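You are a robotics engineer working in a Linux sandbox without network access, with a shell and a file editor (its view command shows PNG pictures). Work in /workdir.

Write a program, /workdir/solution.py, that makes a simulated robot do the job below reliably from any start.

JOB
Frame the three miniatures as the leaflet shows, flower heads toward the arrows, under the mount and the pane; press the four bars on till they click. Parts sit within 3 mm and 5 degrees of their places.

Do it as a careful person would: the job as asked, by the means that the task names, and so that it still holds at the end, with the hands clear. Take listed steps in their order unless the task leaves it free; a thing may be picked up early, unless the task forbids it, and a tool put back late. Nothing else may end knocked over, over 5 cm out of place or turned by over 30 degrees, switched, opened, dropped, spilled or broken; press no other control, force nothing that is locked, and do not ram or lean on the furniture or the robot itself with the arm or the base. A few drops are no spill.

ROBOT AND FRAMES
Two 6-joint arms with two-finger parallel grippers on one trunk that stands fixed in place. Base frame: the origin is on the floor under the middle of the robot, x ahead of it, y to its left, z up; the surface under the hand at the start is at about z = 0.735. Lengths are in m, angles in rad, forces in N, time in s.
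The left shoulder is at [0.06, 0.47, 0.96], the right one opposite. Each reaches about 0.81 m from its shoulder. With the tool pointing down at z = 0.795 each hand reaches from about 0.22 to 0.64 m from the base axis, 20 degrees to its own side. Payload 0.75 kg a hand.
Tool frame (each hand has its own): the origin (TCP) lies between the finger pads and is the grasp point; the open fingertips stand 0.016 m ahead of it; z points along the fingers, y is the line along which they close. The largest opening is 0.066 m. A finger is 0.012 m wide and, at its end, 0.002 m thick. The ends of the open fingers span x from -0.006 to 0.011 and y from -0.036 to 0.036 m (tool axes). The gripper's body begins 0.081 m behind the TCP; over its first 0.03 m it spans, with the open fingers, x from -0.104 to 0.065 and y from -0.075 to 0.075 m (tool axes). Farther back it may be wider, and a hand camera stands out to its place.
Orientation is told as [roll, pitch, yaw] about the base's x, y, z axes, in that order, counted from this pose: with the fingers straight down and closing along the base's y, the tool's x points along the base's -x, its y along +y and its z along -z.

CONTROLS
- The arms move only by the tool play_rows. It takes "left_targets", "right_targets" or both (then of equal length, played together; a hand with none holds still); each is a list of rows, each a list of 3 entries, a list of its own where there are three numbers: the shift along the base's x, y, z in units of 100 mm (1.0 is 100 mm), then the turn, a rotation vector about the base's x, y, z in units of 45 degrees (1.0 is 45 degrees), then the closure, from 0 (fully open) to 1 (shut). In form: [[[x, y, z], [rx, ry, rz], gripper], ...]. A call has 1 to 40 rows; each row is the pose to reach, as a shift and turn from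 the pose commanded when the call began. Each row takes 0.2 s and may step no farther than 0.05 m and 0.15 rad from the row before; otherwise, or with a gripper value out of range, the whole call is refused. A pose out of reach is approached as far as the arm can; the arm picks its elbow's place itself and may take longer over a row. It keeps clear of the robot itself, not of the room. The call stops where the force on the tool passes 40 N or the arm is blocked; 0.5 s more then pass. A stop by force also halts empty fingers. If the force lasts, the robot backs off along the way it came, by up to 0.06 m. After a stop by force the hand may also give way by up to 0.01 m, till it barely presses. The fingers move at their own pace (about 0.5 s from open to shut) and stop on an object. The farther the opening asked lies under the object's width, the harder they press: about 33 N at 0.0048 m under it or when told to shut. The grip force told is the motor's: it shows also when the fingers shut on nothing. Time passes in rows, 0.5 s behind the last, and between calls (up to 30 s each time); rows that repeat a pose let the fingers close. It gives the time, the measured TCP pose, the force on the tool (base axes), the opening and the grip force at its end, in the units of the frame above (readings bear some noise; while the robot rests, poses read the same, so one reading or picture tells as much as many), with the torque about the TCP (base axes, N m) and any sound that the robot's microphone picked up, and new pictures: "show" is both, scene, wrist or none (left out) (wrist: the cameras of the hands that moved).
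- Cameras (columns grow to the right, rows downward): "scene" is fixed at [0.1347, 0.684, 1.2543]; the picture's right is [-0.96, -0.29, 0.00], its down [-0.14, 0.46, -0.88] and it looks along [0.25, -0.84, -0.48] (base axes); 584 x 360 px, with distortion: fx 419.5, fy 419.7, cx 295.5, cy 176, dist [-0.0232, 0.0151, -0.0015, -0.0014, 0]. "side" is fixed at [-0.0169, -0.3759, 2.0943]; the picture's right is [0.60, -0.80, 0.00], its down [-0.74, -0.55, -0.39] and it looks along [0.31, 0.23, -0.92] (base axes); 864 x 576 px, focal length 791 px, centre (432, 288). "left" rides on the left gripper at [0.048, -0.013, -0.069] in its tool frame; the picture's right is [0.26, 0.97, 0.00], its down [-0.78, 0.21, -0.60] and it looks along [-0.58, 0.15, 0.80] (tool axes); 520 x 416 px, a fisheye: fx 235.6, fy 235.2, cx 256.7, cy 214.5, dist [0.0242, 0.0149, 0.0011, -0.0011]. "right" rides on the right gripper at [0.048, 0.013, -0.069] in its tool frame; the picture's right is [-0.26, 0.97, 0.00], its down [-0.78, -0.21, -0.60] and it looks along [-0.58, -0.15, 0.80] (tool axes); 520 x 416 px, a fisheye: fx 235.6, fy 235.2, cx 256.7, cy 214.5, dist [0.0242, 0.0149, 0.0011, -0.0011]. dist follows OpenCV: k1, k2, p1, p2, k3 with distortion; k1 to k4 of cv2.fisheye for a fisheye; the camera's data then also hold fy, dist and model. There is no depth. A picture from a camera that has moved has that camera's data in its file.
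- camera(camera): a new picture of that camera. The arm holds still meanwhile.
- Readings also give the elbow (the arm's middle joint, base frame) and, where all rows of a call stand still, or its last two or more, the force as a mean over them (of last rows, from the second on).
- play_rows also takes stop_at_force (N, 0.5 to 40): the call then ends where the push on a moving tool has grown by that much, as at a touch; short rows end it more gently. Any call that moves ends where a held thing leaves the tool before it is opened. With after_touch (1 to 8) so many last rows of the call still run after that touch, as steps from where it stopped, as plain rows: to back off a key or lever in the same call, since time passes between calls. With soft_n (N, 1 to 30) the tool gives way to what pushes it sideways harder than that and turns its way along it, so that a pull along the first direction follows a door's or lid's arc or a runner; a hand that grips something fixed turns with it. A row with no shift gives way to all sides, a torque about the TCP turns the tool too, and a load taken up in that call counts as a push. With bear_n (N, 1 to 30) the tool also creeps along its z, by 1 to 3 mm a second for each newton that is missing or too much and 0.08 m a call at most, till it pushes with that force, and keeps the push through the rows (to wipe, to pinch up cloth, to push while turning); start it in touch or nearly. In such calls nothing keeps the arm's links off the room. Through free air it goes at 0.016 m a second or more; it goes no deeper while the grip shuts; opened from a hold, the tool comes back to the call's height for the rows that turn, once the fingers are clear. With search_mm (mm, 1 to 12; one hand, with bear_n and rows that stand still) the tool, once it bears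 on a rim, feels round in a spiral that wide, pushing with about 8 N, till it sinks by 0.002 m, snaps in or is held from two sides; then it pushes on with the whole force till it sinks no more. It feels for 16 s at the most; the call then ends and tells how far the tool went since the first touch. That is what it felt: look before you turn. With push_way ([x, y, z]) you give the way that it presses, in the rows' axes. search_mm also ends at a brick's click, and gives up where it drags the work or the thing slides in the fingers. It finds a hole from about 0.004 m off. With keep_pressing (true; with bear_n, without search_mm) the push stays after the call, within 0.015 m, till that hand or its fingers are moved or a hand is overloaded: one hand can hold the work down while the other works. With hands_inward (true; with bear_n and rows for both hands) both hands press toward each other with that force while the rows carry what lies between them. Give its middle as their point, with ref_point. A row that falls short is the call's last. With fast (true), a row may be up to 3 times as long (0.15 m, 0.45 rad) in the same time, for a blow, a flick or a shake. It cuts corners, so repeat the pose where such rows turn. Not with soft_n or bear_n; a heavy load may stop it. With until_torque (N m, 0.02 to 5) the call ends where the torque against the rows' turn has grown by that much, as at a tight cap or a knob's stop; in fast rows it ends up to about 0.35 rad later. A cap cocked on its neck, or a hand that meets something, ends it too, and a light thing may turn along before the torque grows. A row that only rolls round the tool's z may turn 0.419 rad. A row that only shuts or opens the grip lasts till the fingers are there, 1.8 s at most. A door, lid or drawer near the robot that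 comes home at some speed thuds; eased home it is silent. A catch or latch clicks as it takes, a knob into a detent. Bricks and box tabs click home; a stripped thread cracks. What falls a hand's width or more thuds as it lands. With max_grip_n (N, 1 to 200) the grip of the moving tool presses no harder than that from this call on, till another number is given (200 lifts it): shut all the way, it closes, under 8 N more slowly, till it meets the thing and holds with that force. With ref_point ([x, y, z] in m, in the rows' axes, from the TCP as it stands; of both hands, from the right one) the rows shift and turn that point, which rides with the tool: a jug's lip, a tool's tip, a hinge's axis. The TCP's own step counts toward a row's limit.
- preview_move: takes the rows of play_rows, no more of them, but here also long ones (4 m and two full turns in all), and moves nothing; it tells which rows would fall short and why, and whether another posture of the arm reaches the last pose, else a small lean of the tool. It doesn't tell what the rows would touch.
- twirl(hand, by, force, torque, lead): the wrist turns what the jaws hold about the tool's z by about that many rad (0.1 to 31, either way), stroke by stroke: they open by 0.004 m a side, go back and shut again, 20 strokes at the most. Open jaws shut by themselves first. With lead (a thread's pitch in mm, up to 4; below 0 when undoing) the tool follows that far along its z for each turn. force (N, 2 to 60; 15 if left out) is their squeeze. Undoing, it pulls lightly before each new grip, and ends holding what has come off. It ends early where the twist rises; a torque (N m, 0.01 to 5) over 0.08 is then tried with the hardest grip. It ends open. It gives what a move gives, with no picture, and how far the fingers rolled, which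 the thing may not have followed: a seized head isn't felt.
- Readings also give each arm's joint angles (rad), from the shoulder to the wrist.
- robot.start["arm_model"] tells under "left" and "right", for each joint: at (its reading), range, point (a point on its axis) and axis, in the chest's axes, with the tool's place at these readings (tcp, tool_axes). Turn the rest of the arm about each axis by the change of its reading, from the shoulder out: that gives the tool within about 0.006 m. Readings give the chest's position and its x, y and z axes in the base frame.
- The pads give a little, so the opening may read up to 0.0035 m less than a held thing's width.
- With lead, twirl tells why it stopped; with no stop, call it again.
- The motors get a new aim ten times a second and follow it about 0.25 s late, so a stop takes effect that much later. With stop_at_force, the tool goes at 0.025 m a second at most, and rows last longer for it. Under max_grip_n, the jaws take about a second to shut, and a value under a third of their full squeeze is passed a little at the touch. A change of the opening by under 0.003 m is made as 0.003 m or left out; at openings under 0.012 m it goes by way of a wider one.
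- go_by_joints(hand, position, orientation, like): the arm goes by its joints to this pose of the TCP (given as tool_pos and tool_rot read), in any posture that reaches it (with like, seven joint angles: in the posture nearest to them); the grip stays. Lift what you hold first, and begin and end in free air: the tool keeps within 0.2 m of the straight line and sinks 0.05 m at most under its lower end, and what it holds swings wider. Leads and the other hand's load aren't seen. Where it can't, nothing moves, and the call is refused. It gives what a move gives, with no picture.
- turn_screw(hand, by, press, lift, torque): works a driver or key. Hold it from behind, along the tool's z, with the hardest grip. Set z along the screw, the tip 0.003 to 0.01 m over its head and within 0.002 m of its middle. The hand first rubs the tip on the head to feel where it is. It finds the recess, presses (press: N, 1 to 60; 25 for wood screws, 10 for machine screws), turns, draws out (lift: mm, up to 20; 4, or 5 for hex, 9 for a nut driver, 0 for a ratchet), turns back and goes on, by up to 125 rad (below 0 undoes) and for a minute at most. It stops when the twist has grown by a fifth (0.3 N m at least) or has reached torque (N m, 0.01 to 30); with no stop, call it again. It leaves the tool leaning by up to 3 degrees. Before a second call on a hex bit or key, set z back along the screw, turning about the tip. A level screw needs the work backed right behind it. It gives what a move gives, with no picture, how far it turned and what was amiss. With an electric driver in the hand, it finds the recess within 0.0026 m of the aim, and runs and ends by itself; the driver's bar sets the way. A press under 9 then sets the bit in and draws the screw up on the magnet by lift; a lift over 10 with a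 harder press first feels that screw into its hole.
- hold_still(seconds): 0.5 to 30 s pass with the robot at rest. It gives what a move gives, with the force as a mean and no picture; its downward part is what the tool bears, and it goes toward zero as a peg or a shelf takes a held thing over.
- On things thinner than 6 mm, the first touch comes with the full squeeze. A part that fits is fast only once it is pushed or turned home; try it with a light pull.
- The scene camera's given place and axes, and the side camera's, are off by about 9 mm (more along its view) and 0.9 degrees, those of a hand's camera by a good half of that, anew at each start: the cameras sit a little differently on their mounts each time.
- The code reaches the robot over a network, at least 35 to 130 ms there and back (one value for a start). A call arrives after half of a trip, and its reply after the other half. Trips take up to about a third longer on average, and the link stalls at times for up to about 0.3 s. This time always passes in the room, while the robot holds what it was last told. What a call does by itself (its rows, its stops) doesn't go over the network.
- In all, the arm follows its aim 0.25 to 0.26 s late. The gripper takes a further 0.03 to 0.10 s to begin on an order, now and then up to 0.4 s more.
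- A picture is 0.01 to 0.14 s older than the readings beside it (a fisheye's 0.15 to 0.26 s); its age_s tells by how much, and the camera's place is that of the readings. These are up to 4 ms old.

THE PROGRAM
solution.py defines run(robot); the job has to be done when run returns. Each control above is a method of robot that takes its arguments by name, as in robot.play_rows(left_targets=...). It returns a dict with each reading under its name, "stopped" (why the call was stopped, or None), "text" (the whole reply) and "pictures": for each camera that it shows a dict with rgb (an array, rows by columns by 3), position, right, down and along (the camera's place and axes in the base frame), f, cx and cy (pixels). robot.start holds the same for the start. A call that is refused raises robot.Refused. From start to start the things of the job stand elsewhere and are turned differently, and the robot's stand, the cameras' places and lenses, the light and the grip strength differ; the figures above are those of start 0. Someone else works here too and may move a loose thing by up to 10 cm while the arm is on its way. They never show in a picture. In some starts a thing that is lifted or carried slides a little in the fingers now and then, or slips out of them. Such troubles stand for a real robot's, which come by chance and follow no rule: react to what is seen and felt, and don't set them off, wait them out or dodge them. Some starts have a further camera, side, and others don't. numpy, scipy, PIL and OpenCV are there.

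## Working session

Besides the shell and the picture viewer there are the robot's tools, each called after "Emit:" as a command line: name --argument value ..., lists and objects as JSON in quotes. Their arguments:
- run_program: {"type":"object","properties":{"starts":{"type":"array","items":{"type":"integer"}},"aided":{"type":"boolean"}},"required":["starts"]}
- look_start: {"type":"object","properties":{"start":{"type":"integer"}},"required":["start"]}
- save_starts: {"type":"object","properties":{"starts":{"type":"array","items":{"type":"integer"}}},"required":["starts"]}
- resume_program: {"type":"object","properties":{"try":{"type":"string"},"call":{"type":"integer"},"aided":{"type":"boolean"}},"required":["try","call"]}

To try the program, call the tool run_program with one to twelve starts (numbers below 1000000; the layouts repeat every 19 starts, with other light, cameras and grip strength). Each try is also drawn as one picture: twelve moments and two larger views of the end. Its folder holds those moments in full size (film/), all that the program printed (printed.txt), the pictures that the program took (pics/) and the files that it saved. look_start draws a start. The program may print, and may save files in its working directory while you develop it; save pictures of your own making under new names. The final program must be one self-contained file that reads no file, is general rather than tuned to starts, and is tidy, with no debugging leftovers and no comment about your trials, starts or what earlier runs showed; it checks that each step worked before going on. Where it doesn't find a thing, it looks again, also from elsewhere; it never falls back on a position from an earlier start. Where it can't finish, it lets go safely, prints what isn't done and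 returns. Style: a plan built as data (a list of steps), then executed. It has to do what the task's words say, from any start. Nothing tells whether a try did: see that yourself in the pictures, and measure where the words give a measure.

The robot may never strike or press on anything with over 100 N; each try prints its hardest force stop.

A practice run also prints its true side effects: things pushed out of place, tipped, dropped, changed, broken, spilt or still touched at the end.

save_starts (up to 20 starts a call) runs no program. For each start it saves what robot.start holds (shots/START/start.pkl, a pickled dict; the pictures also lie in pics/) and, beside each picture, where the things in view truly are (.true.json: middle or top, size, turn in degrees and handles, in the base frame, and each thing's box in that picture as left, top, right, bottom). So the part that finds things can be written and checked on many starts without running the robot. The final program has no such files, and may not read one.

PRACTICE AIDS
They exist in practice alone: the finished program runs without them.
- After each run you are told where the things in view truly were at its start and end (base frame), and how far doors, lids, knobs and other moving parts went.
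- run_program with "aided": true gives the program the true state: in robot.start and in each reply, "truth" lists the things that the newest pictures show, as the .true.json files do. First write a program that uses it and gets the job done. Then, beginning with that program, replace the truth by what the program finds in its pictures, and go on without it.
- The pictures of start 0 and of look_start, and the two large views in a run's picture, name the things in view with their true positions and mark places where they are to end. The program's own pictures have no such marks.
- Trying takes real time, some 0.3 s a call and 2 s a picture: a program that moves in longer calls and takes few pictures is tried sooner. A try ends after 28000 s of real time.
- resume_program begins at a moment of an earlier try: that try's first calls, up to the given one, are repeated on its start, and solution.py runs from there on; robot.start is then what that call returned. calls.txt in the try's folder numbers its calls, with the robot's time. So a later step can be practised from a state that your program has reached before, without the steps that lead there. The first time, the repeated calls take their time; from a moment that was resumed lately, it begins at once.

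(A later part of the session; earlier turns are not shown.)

```bash
cd /workdir; cat src/a_geom.py src/b_shapes.py
```

```text
import itertools
from dataclasses import dataclass

import cv2
import numpy as np
from scipy.linalg import block_diag
from scipy.ndimage import gaussian_filter1d
from scipy.spatial import ConvexHull
from scipy.spatial.transform import Rotation

MM = 1e-3
DEG = np.pi / 180
X_AXIS, Y_AXIS, Z_AXIS = np.eye(3)
inv = np.linalg.inv
norm = np.linalg.norm


# ---------------------------------------------------------------- rigid motions

def turn(vector):
    return cv2.Rodrigues(np.asarray(vector, float))[0]


def turn_of(matrix):
    return Rotation.from_matrix(matrix[:3, :3]).as_rotvec()


def pose(place=(0, 0, 0), axes=None):
    matrix = np.eye(4)
    matrix[:3, 3] = place
    if axes is not None:
        matrix[:3, :3] = axes
    return matrix


def flat(x, y, z, yaw=0.0):
    return pose((x, y, z), turn(Z_AXIS * yaw))


def yaw_of(matrix):
    return np.arctan2(matrix[1, 0], matrix[0, 0])


def wrapped(angle):
    return (angle + np.pi) % (2 * np.pi) - np.pi


def motion(six):
    """The pose made of a shift and a rotation vector."""
    return pose(six[:3], turn(six[3:]))


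def six_of(matrix):
    return np.r_[matrix[:3, 3], turn_of(matrix)]


def carry(matrix, points):
    return np.asarray(points) @ matrix[:3, :3].T + matrix[:3, 3]


def unit(vectors):
    vectors = np.asarray(vectors, float)
    return vectors / np.maximum(norm(vectors, axis=-1, keepdims=True), 1e-12)


def squared_up(axes):
    left, _, right = np.linalg.svd(axes)
    return left @ right


def adjoint(matrix):
    axes = matrix[:3, :3]
    return np.block([[axes, np.cross(matrix[:3, 3], axes.T).T], [np.zeros((3, 3)), axes]])


def spread(shift_mm, turn_deg, about=None):
    """Covariance of a small motion, given along the axes of the pose `about`."""
    sigma = np.r_[np.ones(3) * shift_mm * MM, np.ones(3) * turn_deg * DEG]
    change = np.eye(6) if about is None else adjoint(about)
    return change @ np.diag(sigma ** 2) @ change.T


def raised(matrix, height):
    return pose(Z_AXIS * height) @ matrix


def gap(start, end):
    """The shift and the rotation vector, both in base axes, from one pose to another."""
    return np.r_[end[:3, 3] - start[:3, 3], turn_of(end[:3, :3] @ start[:3, :3].T)]


def moved(start, step):
    return pose(start[:3, 3] + step[:3], turn(step[3:]) @ start[:3, :3])

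# ---------------------------------------------------------------- shapes of the things

BRIGHT = unit([1, 1, 1])
DARK = -BRIGHT
WOODEN = unit([1, 0.2, -1])
GREENER = unit([-1, 0.6, 0.15])
TINTED = unit([-1, 0.7, 0.3])
GOLDEN = unit([1, 0.8, -0.6])
UNSEEN = np.zeros(3)


class Shape:
    """Edge samples and solid boxes of a rigid thing. Built in mm, kept in m.

    Each sample lies on the rim of a face. It has the colour step onto that face for the case that
    the rim is an outline, and for the case that the wall below the rim is in sight.
    """

    def __init__(self, glassy=False, plain=False):
        self.samples, self.boxes, self.edges = [], [], 0
        self.glassy, self.plain = glassy, plain

    def edge(self, start, end, outward, outline, crease=None, drop=0.0, step=3.0, face=Z_AXIS):
        start, end = np.array(start, float), np.array(end, float)
        length = norm(end - start)
        trim = min(1.5, length / 4)
        count = max(1, round((length - 2 * trim) / step))
        crease = outline if crease is None else crease
        along = (end - start) / length
        for at in trim + (np.arange(count) + 0.5) * (length - 2 * trim) / count:
            self.samples.append(np.r_[(start + at * along) * MM, along, outward, face, outline, crease,
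                                      drop * MM, length / count * MM, self.edges])
        self.edges += 1

    def rim(self, u0, u1, v0, v1, z, outline, crease=None, drop=0.0, step=3.0, hole=False, sides="uUvV"):
        """The chosen sides of a level rectangle, or of a rectangular hole."""
        lines = {"u": ((u0, v0), (u0, v1), -X_AXIS), "U": ((u1, v0), (u1, v1), X_AXIS),
                 "v": ((u0, v0), (u1, v0), -Y_AXIS), "V": ((u0, v1), (u1, v1), Y_AXIS)}
        for side in sides:
            start, end, outward = lines[side]
            self.edge((*start, z), (*end, z), -outward if hole else outward, outline, crease, drop, step)

    def box(self, u0, u1, v0, v1, z0, z1):
        self.boxes.append(np.array([[u0, v0, z0], [u1, v1, z1]]) * MM)

    def done(self):
        table = np.array(self.samples).reshape(-1, 21)
        self.points, self.along, self.outward, self.face, self.outline, self.crease = (
            table[:, k:k + 3] for k in range(0, 18, 3))
        self.drop, self.spacing, self.edge_of = table[:, 18], table[:, 19], table[:, 20].astype(int)
        self.boxes = np.array(self.boxes).reshape(-1, 2, 3)
        self.size = np.abs(self.points).max(0, initial=0)
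        self.corners = self.size * np.array(list(itertools.product((-1, 1), (-1, 1), (0,))))
        return self

    def distance(self, points):
        """How far each point lies outside the boxes."""
        beyond = np.maximum(self.boxes[:, 0] - points[:, None], points[:, None] - self.boxes[:, 1])
        return (norm(np.maximum(beyond, 0), axis=2) + np.minimum(beyond.max(2), 0)).min(1, initial=1.0)

    def hides(self, eye, points, grow):
        """Which points lie behind the boxes (grown by a margin), seen from the eye."""
        way = points - eye
        way = np.where(np.abs(way) < 1e-9, 1e-9, way)[:, None]
        low, high = (self.boxes[:, 0] - grow - eye) / way, (self.boxes[:, 1] + grow - eye) / way
        enter, leave = np.minimum(low, high).max(2), np.maximum(low, high).min(2)
        return ((enter < leave) & (enter < 1) & (leave > 0)).any(1)


FRAME_DIMS = dict(length=112.35, width=47.15, wall=25.0, floor=13.8, spacer=19.4, rebate_u=96.0, rebate_v=31.0,
                  pitch=60.0, notch=13.2, pocket=21.9, label=19.9, label_z=14.0, arrow=12.35, base=1.7, tip=16.05)


def frame_shape(length, width, wall, floor, spacer, rebate_u, rebate_v, pitch, notch, pocket, label, label_z,
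                arrow, base, tip):
    """The frame: u runs to the right, v toward the arrows' tips, z up from the table."""
    shape = Shape()
    shape.box(-length, length, -width, width, 0, floor)
    middles = (-pitch, 0, pitch)
    cuts = [-length] + [middle + side * notch for middle in middles for side in (-1, 1)] + [length]
    for side, outer, inner in ((-1, "v", "V"), (1, "V", "v")):
        v0, v1 = sorted((side * rebate_v, side * width))
        for u0, u1 in zip(cuts[::2], cuts[1::2]):
            shape.box(u0, u1, v0, v1, floor, wall)
            shape.rim(u0, u1, v0, v1, wall, DARK, BRIGHT, wall, sides=outer)
            shape.rim(max(u0, -rebate_u), min(u1, rebate_u), v0, v1, wall, DARK, BRIGHT, wall - spacer, sides=inner)
            shape.rim(u0, u1, v0, v1, wall, UNSEEN, BRIGHT, wall - floor,
                      sides="u" * (u0 > -length) + "U" * (u1 < length))
        v0, v1 = sorted((side * pocket, side * rebate_v))
        for middle in middles:
            shape.rim(middle - notch, middle + notch, -width, width, floor, DARK, BRIGHT, floor, sides=outer)
            for way, free in ((-1, "U"), (1, "u")):
                u0, u1 = sorted((middle + way * notch, middle + way * pocket))
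                shape.box(u0, u1, v0, v1, floor, spacer)
                shape.rim(u0, u1, v0, v1, spacer, BRIGHT, BRIGHT, spacer - floor, sides=free)
                shape.rim(u0, u1, v0, v1, spacer, UNSEEN, BRIGHT, spacer - floor, sides=inner)
    for side, outer, inner in ((-1, "u", "U"), (1, "U", "u")):
        u0, u1 = sorted((side * rebate_u, side * length))
        shape.box(u0, u1, -rebate_v, rebate_v, floor, wall)
        shape.rim(u0, u1, -width, width, wall, DARK, BRIGHT, wall, sides=outer)
        shape.rim(u0, u1, -rebate_v, rebate_v, wall, DARK, BRIGHT, wall - spacer, sides=inner)
    cuts = [-rebate_u] + [middle + side * pocket for middle in middles for side in (-1, 1)] + [rebate_u]
    for u0, u1 in zip(cuts[::2], cuts[1::2]):
        shape.box(u0, u1, -rebate_v, rebate_v, floor, spacer)
        shape.rim(u0, u1, -pocket, pocket, spacer, UNSEEN, BRIGHT, spacer - floor,
                  sides="u" * (u0 > -rebate_u) + "U" * (u1 < rebate_u))
    for middle in middles:
        shape.rim(middle - label, middle + label, -label, label, label_z, BRIGHT)
        corners = np.array([(middle - arrow, base, label_z), (middle + arrow, base, label_z), (middle, tip, label_z)])
        for start, end in zip(corners, np.roll(corners, -1, 0)):
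            shape.edge(start, end, unit(np.cross(end - start, Z_AXIS)), DARK, step=2)
    for u, v in itertools.product((-1, 1), repeat=2):
        for pin_u, pin_v in ((85 * u, 37 * v), (102 * u, 15 * v)):
            shape.box(pin_u - 3, pin_u + 3, pin_v - 3, pin_v + 3, wall, wall + 6)
    return shape.done()


def board_shape(u=140.0, v=125.0, top=6.0):
    shape = Shape(plain=True)
    shape.box(-u, u, -v, v, 0, top)
    shape.rim(-u, u, -v, v, top, WOODEN, WOODEN, top, step=6)
    return shape.done()


def leaflet_shape(u=210.0, v=315.0):
    """The leaflet's sheet: u runs to the right and v up from the middle of its foot."""
    shape = Shape()
    shape.box(-u, u, 0, v, -6, 0)
    shape.rim(-u, u, 0, v, 0, BRIGHT, step=6)
    return shape.done()


def miniature_shape(half=21.0, top=6.0):
    shape = Shape()
    shape.box(-half, half, -half, half, 0, top)
    shape.rim(-half, half, -half, half, top, BRIGHT, BRIGHT, step=1.5)
    return shape.done()


def mount_shape(u=95.0, v=30.0, top=2.0, window=19.0, pitch=60.0):
    shape = Shape()
    shape.rim(-u, u, -v, v, top, GREENER, BRIGHT, top)
    cuts = [-u]
    for middle in (-pitch, 0, pitch):
        shape.rim(middle - window, middle + window, -window, window, top, GREENER, BRIGHT, top, hole=True, step=2)
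        cuts += [middle - window, middle + window]
    for u0, u1 in zip(cuts[::2], cuts[1::2] + [u]):
        shape.box(u0, u1, -window, window, 0, top)
    shape.box(-u, u, -v, -window, 0, top)
    shape.box(-u, u, window, v, 0, top)
    return shape.done()


def pane_shape(u=95.0, v=30.0, top=2.0):
    shape = Shape(glassy=True)
    shape.rim(-u, u, -v, v, top, TINTED, UNSEEN, step=2)
    shape.rim(-u, u, -v, v, 0, UNSEEN, TINTED, step=2)
    return shape.done()


def bar_shape(u, v=10.2, body=12.6, top=13.2, gold=6.4):
    shape = Shape()
    shape.box(-u, u, -v, v, 0, body)
    for sides, step in (("vV", 3 if u > 50 else 2), ("uU", 1.5)):
        shape.rim(-u, u, -gold, gold, top, GOLDEN, sides=sides, step=step)
        shape.rim(-u, u, -v, v, 0, UNSEEN, DARK, sides=sides, step=step)
    shape.rim(-u, u, -v, v, body, DARK, BRIGHT, body, sides="vV", step=3 if u > 50 else 2)
    return shape.done()


FINGERTIPS = np.array([3.8, 0.0, 16.0]) * MM
FINGER_SOLIDS = [np.array(corners) * MM for corners in (
    [(8.9, 0.2, 16), (-1.3, 0, 16), (18.4, 25.7, -36), (18.4, 5.2, -36), (-37.6, 10, -84), (-37.6, 28, -84)],
    [(x, y, z) for x, z in ((26.7, -45.2), (21.3, -39.9), (14, -39.9), (26.7, -52.7), (-37.6, -84)) for y in (8.2, 28)],
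    [(x, y, z) for x, z in ((18, -49), (26, -81), (-37, -81)) for y in (12, 28)])]
PALM_SOLID = np.array(list(itertools.product((-60, 40), (-75, 75), (-78.3, -120)))) * MM


def fingers_shape(opening):
    """The outlines of both fingers as the hand's camera sees them, in the tool's frame."""
    shape = Shape()
    facing = unit([0.5, 0, -0.8])
    for side in (-1, 1):
        near, far, back, belly = (np.array([x, side * (opening / MM / 2 + y), z]) for x, y, z in (
            (8.9, 0.2, 16), (-1.3, 0, 16), (14.9, 16.3, -16.8), (-19.8, 5.1, -35)))
        shape.edge(near, back, unit([0.3, side, 0.4]), DARK, step=1.7, face=facing)
        shape.edge(far, belly, unit([-0.3, -side, 0]), DARK, step=1.7, face=facing)
        shape.edge(near, far, -side * Y_AXIS, DARK, step=1.5, face=facing)
    return shape.done()


def gripper_points(opening):
    """Points on the fingers, then points on the camera, the gripper's body and the wrist (tool's frame)."""
    fingers = [(x, side * (opening / MM / 2 + y), 16 - up)
               for up in (0, 3, 6, 9, 12, 16, 22, 30, 40, 52) for side in (-1, 1)
               for x in np.linspace(-1.3 - 0.36 * up, 8.9 + 0.18 * up, 3) for y in (0.1 * up, 2 + 0.46 * up)]
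    body = [*itertools.product((30, 68), (-33, 0, 33), (-55, -81)),
            *itertools.product((-104, -50, 0, 65), (-75, -25, 25, 75), (-81,)),
            *itertools.product((-104, 65), (-75, 75), (-130,)), *itertools.product((-50, 50), (-50, 50), (-230,))]
    return np.array(fingers) * MM, np.array(body) * MM
```

```bash
cd /workdir; cat src/c_track.py src/d_arm.py
```

```text
# ---------------------------------------------------------------- fitting shapes to a hand camera's picture

@dataclass
class Fit:
    """A shape's pose in the camera, what the picture tells about it, and how much of it was found."""
    pose: np.ndarray
    information: np.ndarray
    found: int
    share: float
    error: float


def camera_pose(picture):
    return pose(picture["position"], squared_up(np.array([picture["right"], picture["down"], picture["along"]]).T))


class Lens:
    """A hand's fisheye camera: its projection and its place in the tool's frame."""

    def __init__(self, picture, tool):
        self.focal = np.array([picture["f"], picture.get("fy", picture["f"])])
        self.centre = np.array([picture["cx"], picture["cy"]])
        self.bend = np.r_[np.asarray(picture["dist"])[3::-1], 1.0]
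        self.nominal = self.mount = inv(tool) @ camera_pose(picture)
        height, width = picture["rgb"].shape[:2]
        grid = np.stack(np.meshgrid(np.arange(width), np.arange(height)), -1)
        radius = norm(grid - self.centre, axis=2)
        lit = cv2.blur(picture["rgb"].max(2), (5, 5)) > 20
        self.circle = radius < np.percentile(radius[lit], 99.9) - 5
        self.circle[:2] = self.circle[-2:] = self.circle[:, :2] = self.circle[:, -2:] = False
        self.all_rays = self.rays(grid).astype(np.float32)
        self.masks = {}

    def project(self, points):
        off_axis = np.hypot(points[..., 0], points[..., 1])
        angle = np.arctan2(off_axis, points[..., 2])
        scale = angle * np.polyval(self.bend, angle ** 2) / np.maximum(off_axis, 1e-12)
        return points[..., :2] * scale[..., None] * self.focal + self.centre

    def rays(self, pixels):
        bent = (np.asarray(pixels, float) - self.centre) / self.focal
        angle = length = norm(bent, axis=-1, keepdims=True)
        for _ in range(6):
            angle = length / np.polyval(self.bend, angle ** 2)
        return np.concatenate([unit(bent) * np.sin(angle), np.cos(angle)], -1)

    def calibrate(self, rgb, opening):
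        """Finds where the camera truly sits from the fingers' outlines. Tells whether they were found."""
        tool = inv(self.nominal)
        fit = View(self, rgb).fit(fingers_shape(opening), tool, spread([4, 4, 9], 0.4, self.nominal), least=6)
        if fit.share > 0.7:
            self.mount, self.masks = inv(fit.pose), {}
        return fit.share > 0.7

    def covered(self, corners, margin):
        """The pixels behind the convex hull of some points, given in the camera's frame."""
        planes = ConvexHull(np.vstack([np.zeros(3), unit(corners)])).equations
        planes = planes[np.abs(planes[:, 3]) < 1e-9, :3].astype(np.float32)
        inside = np.full(self.circle.shape, len(planes) > 0)
        for plane in planes:
            inside &= self.all_rays @ plane < margin / self.focal[0]
        return inside

    def beside_fingers(self, opening):
        key = round(opening / (0.4 * MM))
        if key not in self.masks:
            solids = [(solid + Y_AXIS * key * 0.2 * MM) * [1, side, 1] for solid in FINGER_SOLIDS for side in (-1, 1)]
            hidden = [self.covered(carry(inv(self.mount), solid), 3) for solid in solids + [PALM_SOLID]]
            self.masks[key] = self.circle & ~np.any(hidden, 0)
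        return self.masks[key]


class View:
    """One picture of a hand camera. With an opening given, the fingers are masked."""

    def __init__(self, lens, rgb, opening=None):
        self.lens, self.project = lens, lens.project
        self.rgb = rgb.astype(np.float32)
        self.clear = lens.circle if opening is None else lens.beside_fingers(opening)
        self.slopes = None

    def shows(self, pixels):
        height, width = self.clear.shape
        at = np.rint(pixels).astype(int)
        return self.clear[at[..., 1].clip(0, height - 1), at[..., 0].clip(0, width - 1)]

    def colours(self, pixels):
        pixels = pixels.astype(np.float32)
        return cv2.remap(self.rgb, pixels, None, cv2.INTER_CUBIC, borderMode=cv2.BORDER_REPLICATE)

    def rates(self, at, points):
        """Pixels of the points of a thing at the pose `at`, and their rates with its small motions."""
        seen = carry(at, points)
        pixels = self.project(seen)
        by_shift = np.stack([self.project(seen + 1e-5 * axis) - pixels for axis in at[:3, :3].T], -1) / 1e-5
        return pixels, np.concatenate([by_shift, np.cross(points[:, None], by_shift)], -1)

    def edges(self, shape, at, hiders):
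        """The samples in sight: indices, pixels, normals onto their faces, colour steps and weights."""
        eye = inv(at)[:3, 3]
        to_eye = eye - shape.points
        walled = (to_eye * shape.outward).sum(1) > 0
        contrast = np.where(walled[:, None], shape.crease, shape.outline)
        pixels, rates = self.rates(at, shape.points)
        tangent, outward, down = ((rates[..., :3] @ way[..., None])[..., 0]
                                  for way in (shape.along, shape.outward, -shape.face))
        normal = unit(tangent[:, ::-1] * [1, -1])
        normal *= -np.sign((normal * outward).sum(1, keepdims=True))
        wall = np.abs((down * normal).sum(1)) * shape.drop
        keep = contrast.any(1) & self.shows(pixels) & ((unit(to_eye) * shape.face).sum(1) > 0.1)
        keep &= ~(walled & (wall > 0.4) & (wall < 2.0))
        index = np.flatnonzero(keep)
        index = index[~shape.hides(eye, shape.points[index] + 0.1 * MM * unit(to_eye[index]), -0.02 * MM)]
        for other, other_at in hiders:
            into = inv(other_at) @ at
            spots, margin = shape.points[index], 0.8 * MM
            if shape.glassy:
                spots, margin = spots + 5 * (spots - eye), 3 * MM
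            if not (shape.glassy and other.plain):
                index = index[~other.hides(carry(into, eye), carry(into, spots), margin)]
        weight = np.minimum(1, norm(tangent[index], axis=1) * shape.spacing[index] / 4)
        return index, pixels[index], normal[index], contrast[index], weight

    def steps(self, pixels, normal, contrast, reach, least):
        """Offsets and strengths of the three best colour steps across each sample."""
        across = np.arange(-reach - 2, reach + 2.01, 0.5)
        line = pixels[:, None] + normal[:, None] * across[:, None]
        beside = 1.2 * (normal[:, ::-1] * [1, -1])[:, None]
        colour = sum(self.colours(line + side * beside) for side in (-1, 0, 1)) / 3
        colour = colour ** 2 / (2 * colour.mean(1, keepdims=True) + 10)
        rise = 2 * gaussian_filter1d((colour * contrast[:, None]).sum(2), 1.2, axis=1, order=1, mode="nearest")
        before, here, after = rise[:, 3:-5], rise[:, 4:-4], rise[:, 5:-3]
        peak = (here > before) & (here >= after) & (here > least) & self.shows(line[:, 4:-4])
        offset = across[4:-4] + 0.25 * (before - after) / np.minimum(before - 2 * here + after, -1e-6)
        best = np.argsort(-(here * peak), 1)[:, :3]
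        return np.take_along_axis(offset, best, 1), np.take_along_axis(here * peak, best, 1)

    def refine(self, shape, at, expected, doubt, hiders=(), reaches=(5, 3, 2), least=3.0):
        """Moves the shape onto the edges near it, weighed against where it was expected."""
        prior = inv(doubt)
        for reach in reaches:
            index, pixels, normal, contrast, weight = self.edges(shape, at, hiders)
            if len(index) < 8:
                return Fit(at, np.zeros((6, 6)), 0, 0.0, 9.0)
            offsets, strength = self.steps(pixels, normal, contrast, reach, least)
            trust = np.minimum(strength / (4 * least), 1) * np.sqrt(strength / (strength[:, :1] + 1e-6))
            for scale in reach * np.array([0.6, 0.4, 0.3, 0.25]):
                now, rates = self.rates(at, shape.points[index])
                rows = (normal[:, None] @ rates)[:, 0]
                misses = offsets - ((now - pixels) * normal).sum(1, keepdims=True)
                votes = trust / (1 + (misses / scale) ** 2) ** 2
                miss = np.take_along_axis(misses, votes.argmax(1)[:, None], 1)[:, 0]
                pull = rows.T * (weight * votes.max(1)) / (0.6 + scale / 2) ** 2
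                information = pull @ rows
                step = np.linalg.solve(information + prior, pull @ miss - prior @ six_of(inv(expected) @ at))
                at = at @ motion(step)
        good = (np.abs(miss) < 1) & (votes.max(1) > 0.02)
        error = float(np.sqrt(np.mean(miss[good] ** 2))) if good.any() else 9.0
        return Fit(at, information, int(weight[good].sum()), float(weight[good].sum() / weight.sum()), error)

    def guesses(self, shape, at, doubt, hiders, least, count=5):
        """The poses within the doubt that match the picture's coarse edges best."""
        index, pixels, normal, contrast, _ = self.edges(shape, at, hiders)
        if len(index) < 8:
            return []
        some = np.unique(np.linspace(0, len(index) - 1, 160).astype(int))
        pixels, normal, contrast = pixels[some], normal[some], contrast[some]
        rates = self.rates(at, shape.points[index[some]])[1]
        root = np.linalg.cholesky(doubt)
        _, sizes, ways = np.linalg.svd((rates @ root).reshape(-1, 6), full_matrices=False)
        sizes /= np.sqrt(len(some))
        if sizes[0] < 1.5:
            return []
        if self.slopes is None:
            soft = cv2.GaussianBlur(self.rgb, (0, 0), 1.5)
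            self.slopes = np.concatenate(np.gradient(soft, axis=(1, 0)), 2) * self.clear[..., None]
        trials = int(np.clip(3 * np.prod(np.maximum(1, 1.5 * sizes)), 200, 12000))
        draws = 1.25 * np.random.default_rng(0).standard_normal((trials, 6)) * (sizes > 1.2)
        moves = draws @ ways @ root.T
        spots = np.rint(pixels + np.einsum("nij,mj->mni", rates, moves)).astype(int)
        height, width = self.clear.shape
        wanted = (normal[:, :, None] * contrast[:, None]).reshape(-1, 6).astype(np.float32)
        slopes = self.slopes[spots[..., 1].clip(0, height - 1), spots[..., 0].clip(0, width - 1)]
        score = np.tanh(np.einsum("mnk,nk->mn", slopes, wanted) / (2.5 * least)).mean(1) - 0.004 * (draws ** 2).sum(1)
        chosen = []
        for k in np.argsort(-score)[:60]:
            if all(norm((draws[k] - draws[j]) * sizes) > 4 for j in chosen):
                chosen.append(k)
        return [at @ motion(moves[k]) for k in chosen[:count]]

    def fit(self, shape, expected, doubt, hiders=(), least=3.0):
        """The best fit of a shape that is expected at a pose in the camera, with a covariance."""
        starts = [expected] + self.guesses(shape, expected, doubt, hiders, least)
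        fits = [self.refine(shape, at, expected, doubt, hiders, least=least) for at in starts]
        best = max(fits, key=lambda fit: fit.found * fit.share * (1.5 - fit.error))
        return self.refine(shape, best.pose, expected, doubt, hiders, (2, 2), least)


# ---------------------------------------------------------------- the arms

FULL_OPENING = 66 * MM
POINTING_DOWN = np.diag([-1.0, 1.0, -1.0])
JOINTS = [0, 1, 3, 4, 5, 6]


def leaning_down(yaw, lean=0.0):
    """The tool's axes with the fingers down, turned about the vertical and leant about the closing line."""
    return turn(Z_AXIS * yaw) @ turn(Y_AXIS * lean) @ POINTING_DOWN


def heading(tool):
    return np.arctan2(-tool[0, 1], tool[1, 1])


class Chain:
    """An arm's kinematics, as its readings have them."""

    def __init__(self, start, side):
        model, chest = start["arm_model"][side], np.array(start["chest position"])
        self.home = np.array(model["at"])[JOINTS]
        self.pivots = np.array(model["point"])[JOINTS] + chest
        self.axes = unit(np.array(model["axis"])[JOINTS])
        self.ranges = np.array(model["range"])[JOINTS]
        self.tool = pose(model["tcp"] + chest, squared_up(np.array(model["tool_axes"]).T))
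        self.shoulder, self.hand_length = self.pivots[1], norm(self.pivots[4] - self.tool[:3, 3])

    def wrist(self, tool):
        return tool[:3, 3] - self.hand_length * tool[:3, 2]

    def posture(self, tool):
        """Rough joint angles for a tool that points about down."""
        x, y, _ = self.wrist(tool) - self.shoulder
        bearing, way = np.arctan2(y, x), np.sign(self.axes[0, 2])
        return np.array([way * bearing, 0.75, 1.45, 0, 0.95, way * wrapped(bearing - heading(tool))])

    def room(self, angles):
        """How far the joints stand from their nearest stop."""
        return np.minimum(angles - self.ranges[:, 0], self.ranges[:, 1] - angles).min()

    def forward(self, angles):
        """The tool's pose, and the rates of its place and turn (base axes) with the joints."""
        link, pivots, axes = np.eye(4), [], []
        for pivot, axis, angle in zip(self.pivots, self.axes, angles - self.home):
            pivots.append(carry(link, pivot))
            axes.append(link[:3, :3] @ axis)
            swing = turn(axis * angle)
            link = link @ pose(pivot - swing @ pivot, swing)
        tool = link @ self.tool
        return tool, np.vstack([np.cross(axes, tool[:3, 3] - pivots).T, np.transpose(axes)])

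    def inverse(self, goal, angles):
        for _ in range(25):
            tool, rates = self.forward(angles)
            step = np.linalg.solve(rates.T @ rates + 1e-6 * np.eye(6), rates.T @ gap(tool, goal))
            angles = angles + step / max(1, np.abs(step).max() / 0.4)
            if np.abs(step).max() < 1e-4:
                break
        return angles


class Arm:
    """Moves one arm in terms of its joints' readings, making up for their sag and friction.

    A joint trails its command by an amount that depends on the way it slides. A small Kalman filter
    learns the unknown offset of the commanded pose, each joint's sag and each joint's friction.
    """

    def __init__(self, robot, side):
        self.robot, self.side = robot, side
        self.chain = Chain(robot.start, side)
        self.take(robot.start)
        self.aim, self.closure = self.read, 0.0
        self.trail = np.r_[0, 0, 8, 0, 0, 0, 0, -19, -6, 0, 0, 0, 2.8, 18, 7, 2.8, 3.5, 3.5] * 1e-3
        self.trail_doubt = np.diag((np.r_[2, 2, 3, 15, 15, 3, 1, 5, 4, 2, 3, 1, 1, 3, 2, 1, 1.5, 1] * 1e-3) ** 2)

    def take(self, reply):
        axes = Rotation.from_euler("xyz", reply[f"{self.side}_tool_rot"]).as_matrix() @ POINTING_DOWN
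        self.read = pose(reply[f"{self.side}_tool_pos"], axes)
        self.angles = self.chain.inverse(self.read, np.array(reply[f"{self.side}_joint angles"])[JOINTS])
        self.opening = reply[f"{self.side}_grip_width"]
        self.reply = reply

    def trailing(self, angles, ways):
        """The map from the learnt values to how far the joints trail while they slide these ways."""
        tool, rates = self.chain.forward(angles)
        offset = np.block([[np.eye(3), np.zeros((3, 3))], [np.zeros((3, 3)), tool[:3, :3]]])
        return np.hstack([-np.linalg.solve(rates, offset), np.eye(6), np.diag(ways)])

    def aim_for(self, angles, ways):
        return self.chain.forward(angles + self.trailing(angles, ways) @ self.trail)[0]

    def play(self, aims, **options):
        """Commands the poses one after another, with rows between them where they lie far apart."""
        rows, last = [], self.aim
        for aim in aims:
            step = gap(last, aim)
            count = int(max(norm(step[:3]) / 0.045, norm(step[3:]) / 0.14)) + 1
            rows += [moved(last, step * k / count) for k in range(1, count + 1)]
            last = aim
        for first in range(0, len(rows), 40):
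            batch = rows[first:first + 40]
            steps = [gap(self.aim, row) for row in batch]
            targets = [[list(step[:3] * 10), list(step[3:] / (45 * DEG)), self.closure] for step in steps]
            self.take(self.robot.play_rows(**{f"{self.side}_targets": targets}, **options))
            self.aim = batch[-1]
            if self.reply["stopped"]:
                self.aim = self.aim_for(self.angles, np.zeros(6))
                self.trail_doubt[:6, :6] += spread(8, 1)
                return False
        return True

    def learn(self, before, ways):
        swing = np.abs(self.angles - before)
        self.trail_doubt[6:12, 6:12] += np.diag(0.001 ** 2 + (swing.max() * np.r_[2, 10, 10, 3, 5, 2] * 1e-3) ** 2)
        self.trail_doubt[12:, 12:] += np.diag((0.02 + 0.2 * swing.max()) ** 2 * self.trail[12:] ** 2)
        rows = self.trailing(self.angles, ways)
        surprise = self.chain.inverse(self.aim, self.angles) - self.angles - rows @ self.trail
        noise = np.where(np.abs(ways) > 0.9, 0.001 + 0.1 * np.minimum(swing, 0.02), 2 * self.trail[12:] + 0.003)
        gain = self.trail_doubt @ rows.T @ inv(rows @ self.trail_doubt @ rows.T + np.diag(noise ** 2))
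        self.trail = self.trail + gain @ surprise
        self.trail_doubt = self.trail_doubt - gain @ rows @ self.trail_doubt

    def follow(self, path, free=True, hold=1, **options):
        """Runs through joint angles, a row each. In free air it learns from where it comes to rest."""
        before, aims = self.angles, []
        for last, angles in zip([before] + path[:-1], path):
            ways = np.clip((angles - last) / 2e-4, -1, 1)
            aims.append(self.aim_for(angles, ways))
        arrived = self.play(aims + aims[-1:] * hold, **options)
        if arrived and free:
            self.learn(before, ways)
        return arrived
```

```bash
cd /workdir; cat src/e_scene.py src/f_move.py src/g_plan.py
```

```text
# ---------------------------------------------------------------- what is known about the scene

TABLE = 0.735


@dataclass(eq=False)
class Thing:
    """A thing and its pose: in the base frame, or in the frame of the hand or thing that holds it."""
    name: str
    shape: Shape
    least: float = 3.0
    pose: np.ndarray = None
    holder: object = None
    slot: slice = None

    def now(self):
        return self.holder.now() @ self.pose if self.holder else self.pose

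    def error_rates(self):
        return np.eye(6)


class Scene:
    """A Kalman filter over the things' poses and over the errors of the arms' readings."""

    def __init__(self):
        self.doubt = np.zeros((0, 0))
        self.things, self.hands = [], []

    def enrol(self, doubt):
        self.doubt = block_diag(self.doubt, doubt)
        return slice(len(self.doubt) - len(doubt), len(self.doubt))

    def put(self, thing, at, doubt, holder=None):
        """Sets a thing's pose anew, whatever was known of it before."""
        if thing not in self.things:
            self.things.append(thing)
            thing.slot = self.enrol(doubt)
        thing.pose, thing.holder = at, holder
        self.doubt[thing.slot] = self.doubt[:, thing.slot] = 0
        self.loosen(thing, doubt)

    def loosen(self, thing, doubt):
        self.doubt[thing.slot, thing.slot] += doubt

    def sight(self, hand, thing):
        """A thing's pose in a hand's camera, and the rates of that pose with the filter's values."""
        rates = np.zeros((6, len(self.doubt)))
        at = thing.now()
        for body, sign in ((thing, 1), (hand, -1)):
            while body:
                rates[:, body.slot] += sign * adjoint(inv(at) @ body.now()) @ body.error_rates()
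                body = body.holder
        return inv(hand.camera()) @ at, rates

    def hiders(self, hand, thing):
        into = inv(hand.camera())
        return [(other.shape, into @ other.now()) for other in self.things if other is not thing]

    def match(self, hand, view, thing, extra=0):
        """Fits a thing to a picture. Gives the fit, and a function that takes it into the filter."""
        expected, rates = self.sight(hand, thing)
        doubt = rates @ self.doubt @ rates.T + spread(0.15, 0.1) + extra
        fit = view.fit(thing.shape, expected, doubt, self.hiders(hand, thing), thing.least)

        def accept():
            self.loosen(thing, extra)
            gain = self.doubt @ rates.T @ inv(doubt)
            self.doubt -= gain @ (doubt - inv(inv(doubt) + fit.information)) @ gain.T
            self.doubt = (self.doubt + self.doubt.T) / 2
            self.correct(gain @ six_of(inv(expected) @ fit.pose))
        return fit, accept

    def correct(self, change):
        for thing in self.things:
            thing.pose = thing.pose @ motion(change[thing.slot])
        for hand in self.hands:
            hand.errors += change[hand.slot]
            self.doubt[hand.slot, hand.slot][:6, :6] += np.eye(6) * (0.04 * norm(change[hand.slot][:6])) ** 2


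class Hand:
    """An arm with its camera, and where its tool truly is.

    The errors of its readings are six joint offsets, a shift of the shoulder, and a small rest
    at the tool that changes as the arm moves.
    """
    REST = spread(0.6, 0.25)
    holder = None

    def __init__(self, robot, scene, side):
        self.robot, self.scene, self.side = robot, scene, side
        self.arm = Arm(robot, side)
        self.chain = self.arm.chain
        self.lens = Lens(robot.start["pictures"][side], self.arm.read)
        self.calibrated = self.lens.calibrate(robot.start["pictures"][side]["rgb"], self.arm.opening)
        self.errors = np.zeros(15)
        self.slot = scene.enrol(block_diag(np.diag((np.r_[20, 8, 8, 30, 35, 55, 3, 3, 3] * 1e-3) ** 2), self.REST))
        self.last_look = self.arm.read
        scene.hands.append(self)

    def now(self):
        tool = self.chain.forward(self.arm.angles + self.errors[:6])[0]
        return pose(self.errors[6:9]) @ tool @ motion(self.errors[9:])

    def camera(self):
        return self.now() @ self.lens.mount

    def error_rates(self):
        tool, rates = self.chain.forward(self.arm.angles + self.errors[:6])
        return np.hstack([np.kron(np.eye(2), tool[:3, :3].T) @ np.hstack([rates, np.eye(6, 3)]), np.eye(6)])

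    def angles_for(self, goal, near=None):
        near = self.arm.angles if near is None else near
        goal = pose(-self.errors[6:9]) @ goal @ inv(motion(self.errors[9:]))
        return self.chain.inverse(goal, near + self.errors[:6]) - self.errors[:6]

    def can_take(self, goal):
        """Whether the tool can stand at this pose with its joints clear of their stops."""
        angles = self.angles_for(goal, self.chain.posture(goal))
        tool = pose(self.errors[6:9]) @ self.chain.forward(angles + self.errors[:6])[0]
        return norm(gap(tool, goal)[:3]) < 5 * MM and self.chain.room(angles) > 0.02 and angles[4] > 0.25

    def picture(self):
        return self.view_of(self.robot.camera(camera=self.side)["pictures"][self.side])

    def view_of(self, picture):
        step = gap(self.last_look, self.arm.read)
        kept = np.exp(-0.01 - norm(step[:3]) / 0.3 - norm(step[3:]) / 1.5)
        rest, doubt = slice(self.slot.stop - 6, self.slot.stop), self.scene.doubt
        self.errors[9:] *= kept
        doubt[rest] *= kept
        doubt[:, rest] *= kept
        doubt[rest, rest] += (1 - kept ** 2) * self.REST
        self.last_look = self.arm.read
        return View(self.lens, picture["rgb"], self.arm.opening)
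# ---------------------------------------------------------------- paths

def straight_path(hand, goal, step=0.03):
    start, path = hand.now(), [hand.arm.angles]
    way = gap(start, goal)
    count = max(2, int(max(norm(way[:3]) / step, norm(way[3:]) / 0.12)) + 1)
    for k in range(1, count + 1):
        path.append(hand.angles_for(moved(start, way * k / count), path[-1]))
    return path[1:]


def arching_path(hand, start, goal, angles):
    """Joint angles along an arc round the shoulder, with the hand turning the way its wrist allows."""
    ends = []
    for tool in (start, goal):
        wrist = hand.chain.wrist(tool) - hand.chain.shoulder
        ends.append(np.array([np.hypot(*wrist[:2]), np.arctan2(wrist[1], wrist[0]), wrist[2], heading(tool)]))
    leans = [turn(-Z_AXIS * heading(tool)) @ tool[:3, :3] for tool in (start, goal)]
    lean = turn_of(leans[1] @ leans[0].T)
    way = ends[1] - ends[0]
    spin = wrapped(way[3])
    for way[3] in (spin, spin - np.sign(spin) * 2 * np.pi):
        count = int(max(norm(way[:3] * [1, 0.6, 1]) / 0.04, np.hypot(way[3], norm(lean)) / 0.13)) + 2
        path = [angles]
        for share in np.arange(1, count + 1) / count:
            radius, bearing, height, yaw = ends[0] + share * way
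            axes = turn(Z_AXIS * yaw) @ turn(lean * share) @ leans[0]
            wrist = hand.chain.shoulder + [radius * np.cos(bearing), radius * np.sin(bearing), height]
            path.append(hand.angles_for(pose(wrist + hand.chain.hand_length * axes[:, 2], axes), path[-1]))
        if all(hand.chain.room(step) > 0 for step in path[1:]):
            return path[1:]
    return None
# ---------------------------------------------------------------- choosing hands and grips

LONGEST_REACH = 0.587
LEANS = np.arange(-20, 36, 5) * DEG
HALF_TURN = flat(0, 0, 0, np.pi)


@dataclass(eq=False)
class Part(Thing):
    """A thing that goes into the frame. The jaws close along its v axis."""
    seat: np.ndarray = None
    rim: float = 0.0
    tips: float = 0.0
    offsets: tuple = (0.0,)
    reversible: bool = True
    proud: float = 0.0

    @property
    def width(self):
        return 2 * self.shape.size[1]

    @property
    def opening(self):
        return min(self.width + 12 * MM, FULL_OPENING)

    def seats(self):
        return [self.seat, self.seat @ HALF_TURN][:1 + self.reversible]

    def grips(self):
        """The tool's poses in the part's frame, each with a measure of how awkward it is."""
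        for offset, yaw, lean in itertools.product(self.offsets, (0, np.pi), LEANS):
            axes = leaning_down(yaw, lean)
            tips = [offset, 0, self.tips + 5 * MM * abs(np.sin(lean))]
            awkward = (offset / 0.06) ** 2 + (lean / (20 * DEG if lean > 0 else 10 * DEG)) ** 2
            yield awkward, pose(tips - axes @ FINGERTIPS, axes)


@dataclass
class Leg:
    """One carry of a part: by which hand, in which grip, and to which pose on which thing."""
    cost: float = np.inf
    hand: Hand = None
    grip: np.ndarray = None
    support: Thing = None
    place: np.ndarray = None

    def target(self):
        return self.support.now() @ self.place


def strain(hand, tool):
    reach = norm(hand.chain.wrist(tool) - hand.chain.shoulder)
    return np.inf if reach > LONGEST_REACH else (max(0, reach - 0.52) / 0.03) ** 2


def clearance(points, things):
    gaps = [thing.shape.distance(carry(inv(thing.now()), points)).min() for thing in things]
    return min(gaps + [points[:, 2].min() - TABLE])


def hindrance(tool, opening, things):
    """A cost for how near the gripper comes to the things; endless where it would touch."""
    fingers, body = (carry(tool, points) for points in gripper_points(opening))
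    by_fingers, by_body = clearance(fingers + 2 * MM * Z_AXIS, things), clearance(body, things)
    if by_fingers < 0.8 * MM or by_body < 8 * MM:
        return np.inf
    return (max(0, 3 * MM - by_fingers) / MM) ** 2 + (max(0, 20 * MM - by_body) / (6 * MM)) ** 2


def best_leg(scene, part, source, support, places, bound=np.inf):
    """The easiest way for one hand to carry a part from a pose to one of some places."""
    others = [thing for thing in scene.things if thing is not part]
    options, grips = [], list(part.grips())
    for hand, place in itertools.product(scene.hands, places):
        target = support.now() @ place
        for awkward, grip in grips:
            tools = (source @ grip, target @ grip)
            options.append((awkward + sum(strain(hand, tool) for tool in tools), hand, grip, place, tools))
    best = Leg(bound)
    for cost, hand, grip, place, tools in sorted(options, key=lambda option: option[0]):
        if cost >= best.cost:
            break
        cost += sum(hindrance(tool, part.opening, others) for tool in tools)
        if cost < best.cost and all(hand.can_take(tool) for tool in tools):
            best = Leg(cost, hand, grip, support, place)
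    return best if best.hand else Leg()
```

```bash
cd /workdir; cat src/h_job.py w/dbg.py w/dev.py w/d0.py
```

```text
# ---------------------------------------------------------------- skills

CRUISE = TABLE + 0.085


class Trouble(Exception):
    """A step did not go as meant; it may be tried again."""


def misfit(part, target):
    """How far a part's lower corners lie from a target's: the most sideways, the least and the most in height."""
    offsets = carry(inv(target) @ part.now(), part.shape.corners) - part.shape.corners
    return np.abs(offsets[:, :2]).max(), offsets[:, 2].min(), offsets[:, 2].max()


class Worker:
    """Looks, moves, picks, lays and presses."""

    def __init__(self, robot):
        self.scene = Scene()
        self.left, self.right = (Hand(robot, self.scene, side) for side in ("left", "right"))

    def look(self, hand):
        """Takes a picture and fits the things near the hand to it. Gives those that were found."""
        view, found = hand.picture(), []
        for thing in self.scene.things:
            if len(thing.shape.points) and norm(thing.now()[:3, 3] - hand.now()[:3, 3]) < 0.3:
                fit, accept = self.scene.match(hand, view, thing)
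                if fit.share > 0.45 and fit.found >= 10:
                    accept()
                    found.append(thing)
        return found

    def steer(self, hand, goal, free=True):
        if not hand.arm.follow(straight_path(hand, goal), free):
            raise Trouble(f"the {hand.side} hand was stopped: {hand.arm.reply['stopped']}")

    def travel(self, hand, goal):
        """Goes up, over and down to a pose."""
        start = hand.now()
        over = [raised(tool, max(0, CRUISE + 0.016 - tool[2, 3])) for tool in (start, goal)]
        path = straight_path(hand, over[0], 0.02) if over[0][2, 3] > start[2, 3] else [hand.arm.angles]
        arch = arching_path(hand, *over, path[-1])
        if arch is None:
            raise Trouble(f"the {hand.side} hand has no way to its goal")
        path += arch + [hand.angles_for(goal, arch[-1])]
        if not hand.arm.follow(path):
            raise Trouble(f"the {hand.side} hand was stopped: {hand.arm.reply['stopped']}")

    def park(self, hand):
        goal = pose((0.3, np.sign(hand.chain.shoulder[1]) * 0.52, 0.92), leaning_down(0))
        if norm(gap(hand.now(), goal)[:3]) > 0.05:
            self.travel(hand, goal)

    def jaws(self, hand, opening):
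        hand.arm.closure = 1 - opening / FULL_OPENING
        hand.arm.play([hand.arm.aim])

    def nudge(self, hand, goal, points, free=True):
        """A small move by the joints that promise the least error at some points that ride with the tool.

        A joint that slides comes to rest a little off, the more so after a very short slide.
        """
        tool, rates = hand.now(), hand.error_rates()[:, :6]
        weights = np.array([1, 1, 0.5])
        rows = np.vstack([weights[:, None] * (tool[:3, :3] @ (rates[:3] + np.cross(rates[3:].T, point).T))
                          for point in points] + [0.08 * tool[:3, :3] @ rates[3:]])
        wanted = np.r_[((carry(goal, points) - carry(tool, points)) * weights).ravel(), 0.08 * gap(tool, goal)[3:]]
        options = []
        for chosen in itertools.product((0, 1), repeat=6):
            if any(chosen):
                step = np.linalg.lstsq(rows * chosen, wanted, rcond=1e-6)[0] * chosen
                slip = np.interp(np.abs(step), [0.001, 0.005], [0.0025, 0.0012]) * chosen
                options.append((norm(wanted - rows @ step) ** 2 + norm(rows * slip) ** 2, step))
        step = min(options, key=lambda option: option[0])[1]
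        if not hand.arm.follow([hand.arm.angles + step], free):
            raise Trouble(f"the {hand.side} hand was stopped: {hand.arm.reply['stopped']}")

    def settle(self, hand, goal, points, sideways, upward, tries=8):
        """Nudges the tool until some points that ride with it are within tolerances of their goal."""
        for _ in range(tries):
            off = np.abs(carry(goal, points) - carry(hand.now(), points))
            if off[:, :2].max() < sideways and off[:, 2].max() < upward:
                return True
            self.nudge(hand, goal, points)
        return False

    def pick(self, part, leg):
        hand = leg.hand

        def over(height):
            return lambda: raised(part.now() @ leg.grip, height)

        top = part.shape.size[2] - part.tips
        self.park(self.left if hand is self.right else self.right)
        hand.arm.closure = 1 - part.opening / FULL_OPENING
        self.travel(hand, over(0.06)())
        self.look(hand)
        self.steer(hand, over(top + 0.014)())
        self.look(hand)
        points = carry(inv(leg.grip), part.shape.corners.clip(-0.05, 0.05))
        self.settle(hand, over(top + 0.004)(), points, 1.0 * MM, 1.5 * MM)
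        self.look(hand)
        self.settle(hand, over(0)(), points, 1.0 * MM, 0.7 * MM)
        self.look(hand)
        self.jaws(hand, 0)
        if abs(hand.arm.opening - part.width + 1.5 * MM) > 3.5 * MM:
            raise Trouble(f"the jaws did not close on the {part.name}")
        held = inv(hand.now()) @ part.now()
        across = held[:3, 1] * np.sign(held[1, 1])
        held = pose(axes=turn(np.cross(across, Y_AXIS))) @ held
        held[1, 3] = 0
        self.scene.put(part, held, spread([0.8, 0.3, 0.8], [0.7, 1.0, 0.5]), hand)
        self.look(hand)
        self.steer(hand, raised(hand.now(), 0.03))
        self.scene.loosen(part, spread([0.3, 0.1, 0.3], [0.3, 0.7, 0.2]))
        self.look(hand)

    def lay(self, part, leg, rim):
        hand = leg.hand

        def over(height):
            return lambda: raised(leg.target(), height) @ inv(part.pose)

        self.travel(hand, over(rim + 0.04)())
        self.look(hand)
        self.steer(hand, over(rim + 0.013)())
        self.look(hand)
        for _ in range(4):
            for _ in range(3):
                self.settle(hand, over(rim + 0.0025)(), carry(part.pose, part.shape.corners), 0.5 * MM, 1.3 * MM)
                self.look(hand)
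                if misfit(part, leg.target())[0] < 0.7 * MM:
                    break
            for _ in range(6):
                aside, lowest, highest = misfit(part, leg.target())
                if highest < 1.2 * MM + part.proud:
                    return
                self.nudge(hand, over(max(lowest - 4 * MM, -1 * MM))(), carry(part.pose, part.shape.corners), False)
                self.scene.loosen(part, spread([0.2, 0.1, 0.2], [0.3, 0.5, 0.1]))
                self.scene.loosen(leg.support, spread([0.2, 0.2, 0], [0, 0, 0.1]))
                self.look(hand)
            if misfit(part, leg.target())[2] < 2 * MM + part.proud:
                return

    def release(self, part, leg):
        hand = leg.hand
        self.jaws(hand, min(part.opening, part.width + 8 * MM))
        self.scene.put(part, inv(leg.support.now()) @ part.now(), spread([0.7, 0.7, 1], [1, 1, 1]), leg.support)
        self.steer(hand, raised(hand.now(), 0.03))
        self.look(hand)
import pickle,time
np.set_printoptions(suppress=True,precision=1,linewidth=220)
def draw(v,items,s=2,gamma=.7):
    im=cv2.resize((255*(v.rgb[...,::-1].clip(0,255)/255)**gamma).astype(np.uint8),None,fx=s,fy=s,interpolation=cv2.INTER_CUBIC)
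    for sh,at,hid in items:
        idx,px,n,c,w=v.edges(sh,at,hid)
        if not len(idx): continue
        o,st=v.steps(px,n,c,2,1.0); ok=((np.abs(o)<.7)&(st>0)).any(1)
        for p,k in zip(px,ok): cv2.circle(im,tuple(np.rint(((p+.5)*s-.5)*16).astype(int)),14,(0,255,0) if k else (0,0,255),-1,cv2.LINE_AA,4)
    return im
DBG=dict(n=0,fits=[],view=None,log=[],leg=None,part=None)
_match=Scene.match
def match(self,hand,view,thing,*a,**k):
    fit,acc=_match(self,hand,view,thing,*a,**k); rec=[thing,fit,self.hiders(hand,thing),False,six_of(inv(self.sight(hand,thing)[0])@fit.pose)]; DBG['view']=view
    DBG['fits'].append(rec)
    def accept(): rec[3]=True; acc()
    return fit,accept
Scene.match=match
_look=Worker.look
def look(self,hand,*a,**k):
    DBG['fits']=[]; DBG['view']=None; r=_look(self,hand,*a,**k); DBG['n']+=1; n=DBG['n']
    s=' '.join('%s%s:%d/%.2f%s'%(t.name.replace(' ','')[:6],'' if ok else '!',f.found,f.share,'' if max(norm(e[:3])*1e3,norm(e[3:])/DEG)<1 else '(%.1fmm,%.1fd)'%(norm(e[:3])*1e3,norm(e[3:])/DEG)) for t,f,h,ok,e in DBG['fits'] if f.found>2)
    print(' L%d t=%.0f %s'%(n,hand.arm.reply['t'],s))
    p,leg=DBG['part'],DBG['leg']
    if p is not None and leg is not None and leg.hand:
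        if p.holder is hand: e=six_of(inv(leg.grip)@inv(p.pose)); print('     held',e[:3]*1e3,e[3:]/DEG,end='')
        elif DBG.get('phase')=='pick': e=gap(p.now()@leg.grip,hand.now()); print('     tool',e[:3]*1e3,e[3:]/DEG)
        if DBG.get('phase')!='pick' or p.holder is hand: e=six_of(inv(leg.target())@p.now()); print('     part',e[:3]*1e3,e[3:]/DEG,'F',np.array(hand.arm.reply[hand.side+'_contact_force']),'w %.1f'%(hand.arm.opening*1e3))
    if DBG['view'] is not None: cv2.imwrite('L%03d.jpg'%n,draw(DBG['view'],[(t.shape,f.pose,h) for t,f,h,ok,e in DBG['fits']]))
    return r
Worker.look=look
def wrap(name):
    f=getattr(Worker,name)
    def g(self,part,leg,*a,**k):
        DBG.update(part=part,leg=leg,phase=name); print('==',name,part.name,leg.hand.side,'cost %.1f'%leg.cost,'grip',leg.grip[:3,3]*1e3,'lean %.0f'%(np.arcsin(leg.grip[2,0])/DEG),'on',leg.support.name); return f(self,part,leg,*a,**k)
    setattr(Worker,name,g)
for nm in('pick','lay','release'): wrap(nm)
_take=Arm.take
def take(self,reply):
    _take(self,reply)
    for l in reply['text'].split('\n'):
        if any(w in l for w in('click','thud','sound','heard','stopped','short','crack')): print('   >>',l[:200])
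Arm.take=take
def things_from_truth(w,truth):
    rng=np.random.default_rng(0); o={}
    fd=FRAME_DIMS; longs=[flat(0,s*.037,.025) for s in(1,-1)]; shorts=[flat(s*.102,0,.025,np.pi/2) for s in(1,-1)]
    notches=tuple(m+d*MM for m in(-.06,0,.06) for d in(-6,-3,0,3,6))
    for t in sorted(truth,key=lambda t:('triple' not in t['name'],'board' not in t['name'],'pane' in t['name'])):
        n=t['name']; c=np.array(t['centre']); y=t['yaw']*DEG; z=t['foot_top_z'][0]; f=spread(.1,.1)+spread([0,0,.3],0)
        if 'triple' in n: th=Thing('frame',frame_shape(**fd))
        elif 'board' in n: th=Thing('board'+n.split()[2][0],board_shape())
        elif 'miniature' in n: k=n.split()[0]; th=Part(k,miniature_shape(),seat=flat(dict(pink=-.06,purple=0,yellow=.06)[k],0,.0138),rim=.0056,tips=.0012,offsets=tuple(np.arange(-6,7,2)*MM),reversible=False)
        elif 'mount' in n: th=Part('mount',mount_shape(),seat=flat(0,0,.0198),rim=.0052,tips=-.003,offsets=notches)
        elif 'pane' in n: th=Part('pane',pane_shape(),1.0,seat=flat(0,0,.0218),rim=.0032,tips=-.003,offsets=notches)
        elif 'long' in n: th=Part('long%d'%len(longs),bar_shape(112.4),seat=longs.pop(0),rim=.006,tips=.003,offsets=tuple(np.arange(-60,61,20)*MM)); z=c[2]-.0065; f=spread([0,0,1],[5,2,0])
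        elif 'short' in n: th=Part('short%d'%len(shorts),bar_shape(26),seat=shorts.pop(0),rim=.006,tips=.003,offsets=(-.004,0,.004)); z=c[2]-.0065; f=spread([0,0,1],[5,5,0]); y+=np.pi/2
        else: continue
        w.scene.put(th,flat(c[0],c[1],z,y),f+spread([3,3,0],[0,0,1.5])); o[th.name]=th
    return o
import sys,pickle,glob,time,json; sys.path.insert(0,'/workdir/w')
for f in sorted(glob.glob('/workdir/src/[a-y]_*.py')): exec(compile(open(f).read(),f,'exec'))
np.set_printoptions(suppress=True,precision=2,linewidth=200)
from kin import rmat,Kin,J6
def campose(d): return pose(d['position'],squared_up(np.array([d['right'],d['down'],d['along']]).T))
def draw(v,items,s=2,gamma=.7):
    im=cv2.resize((255*(v.rgb[...,::-1].clip(0,255)/255)**gamma).astype(np.uint8),None,fx=s,fy=s,interpolation=cv2.INTER_CUBIC)
    m=cv2.resize(v.clear.astype(np.uint8),None,fx=s,fy=s,interpolation=cv2.INTER_NEAREST)
    cv2.drawContours(im,cv2.findContours(m,cv2.RETR_LIST,cv2.CHAIN_APPROX_NONE)[0],-1,(255,120,0),1)
    for it in items:
        sh,at=it[:2]; hid=it[2] if len(it)>2 else ()
        idx,px,n,c,w=v.edges(sh,at,hid)
        if not len(idx): continue
        o,st=v.steps(px,n,c,2,1.0); ok=((np.abs(o)<.7)&(st>0)).any(1)
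        for p,k in zip(px,ok): cv2.circle(im,tuple(np.rint(((p+.5)*s-.5)*16).astype(int)),16 if s>1.5 else 8,(0,255,0) if k else (0,0,255),-1,cv2.LINE_AA,4)
    return im
def sheet(ims,out,cols=3):
    ims=list(ims)
    while len(ims)%cols and len(ims)>cols: ims.append(ims[0]*0)
    cv2.imwrite(out,np.vstack([np.hstack(ims[k:k+cols]) for k in range(0,len(ims),cols)]))
def toolpose(r,h): return pose(r[h+'_tool_pos'],rmat(r[h+'_tool_rot']))
def lenses(st):
    o={}
    for h in('left','right'):
        o[h]=Lens(st['pictures'][h],toolpose(st,h)); assert o[h].calibrate(st['pictures'][h]['rgb'],st[h+'_grip_width'])
    return o
exec(open('/workdir/w/dev.py').read())
import re
STARTS=(20,21,22,24,26,30,34,35,38)
def truth_of(S):
    t=open('/workdir/w/truth.txt').read().split('--- ')[1+S%19]; o=[]
    for l in t.split('\n')[1:]:
        m=re.match(r'(.*?)\s+(\[.*?\]) (\[.*?\]) (\S+) (\S+)',l)
        if m and eval(m[2])[2]<1: o.append(dict(name=m[1],centre=eval(m[2]),yaw=float(m[4]),tilt=float(m[5]),foot_top_z=eval(l[l.rindex('['):])))
    return o
class Fake:
    def __init__(s,st): s.start=st
def load(S): return pickle.load(open(f'/workdir/runs/011_start{S}/log.pkl','rb'))
```

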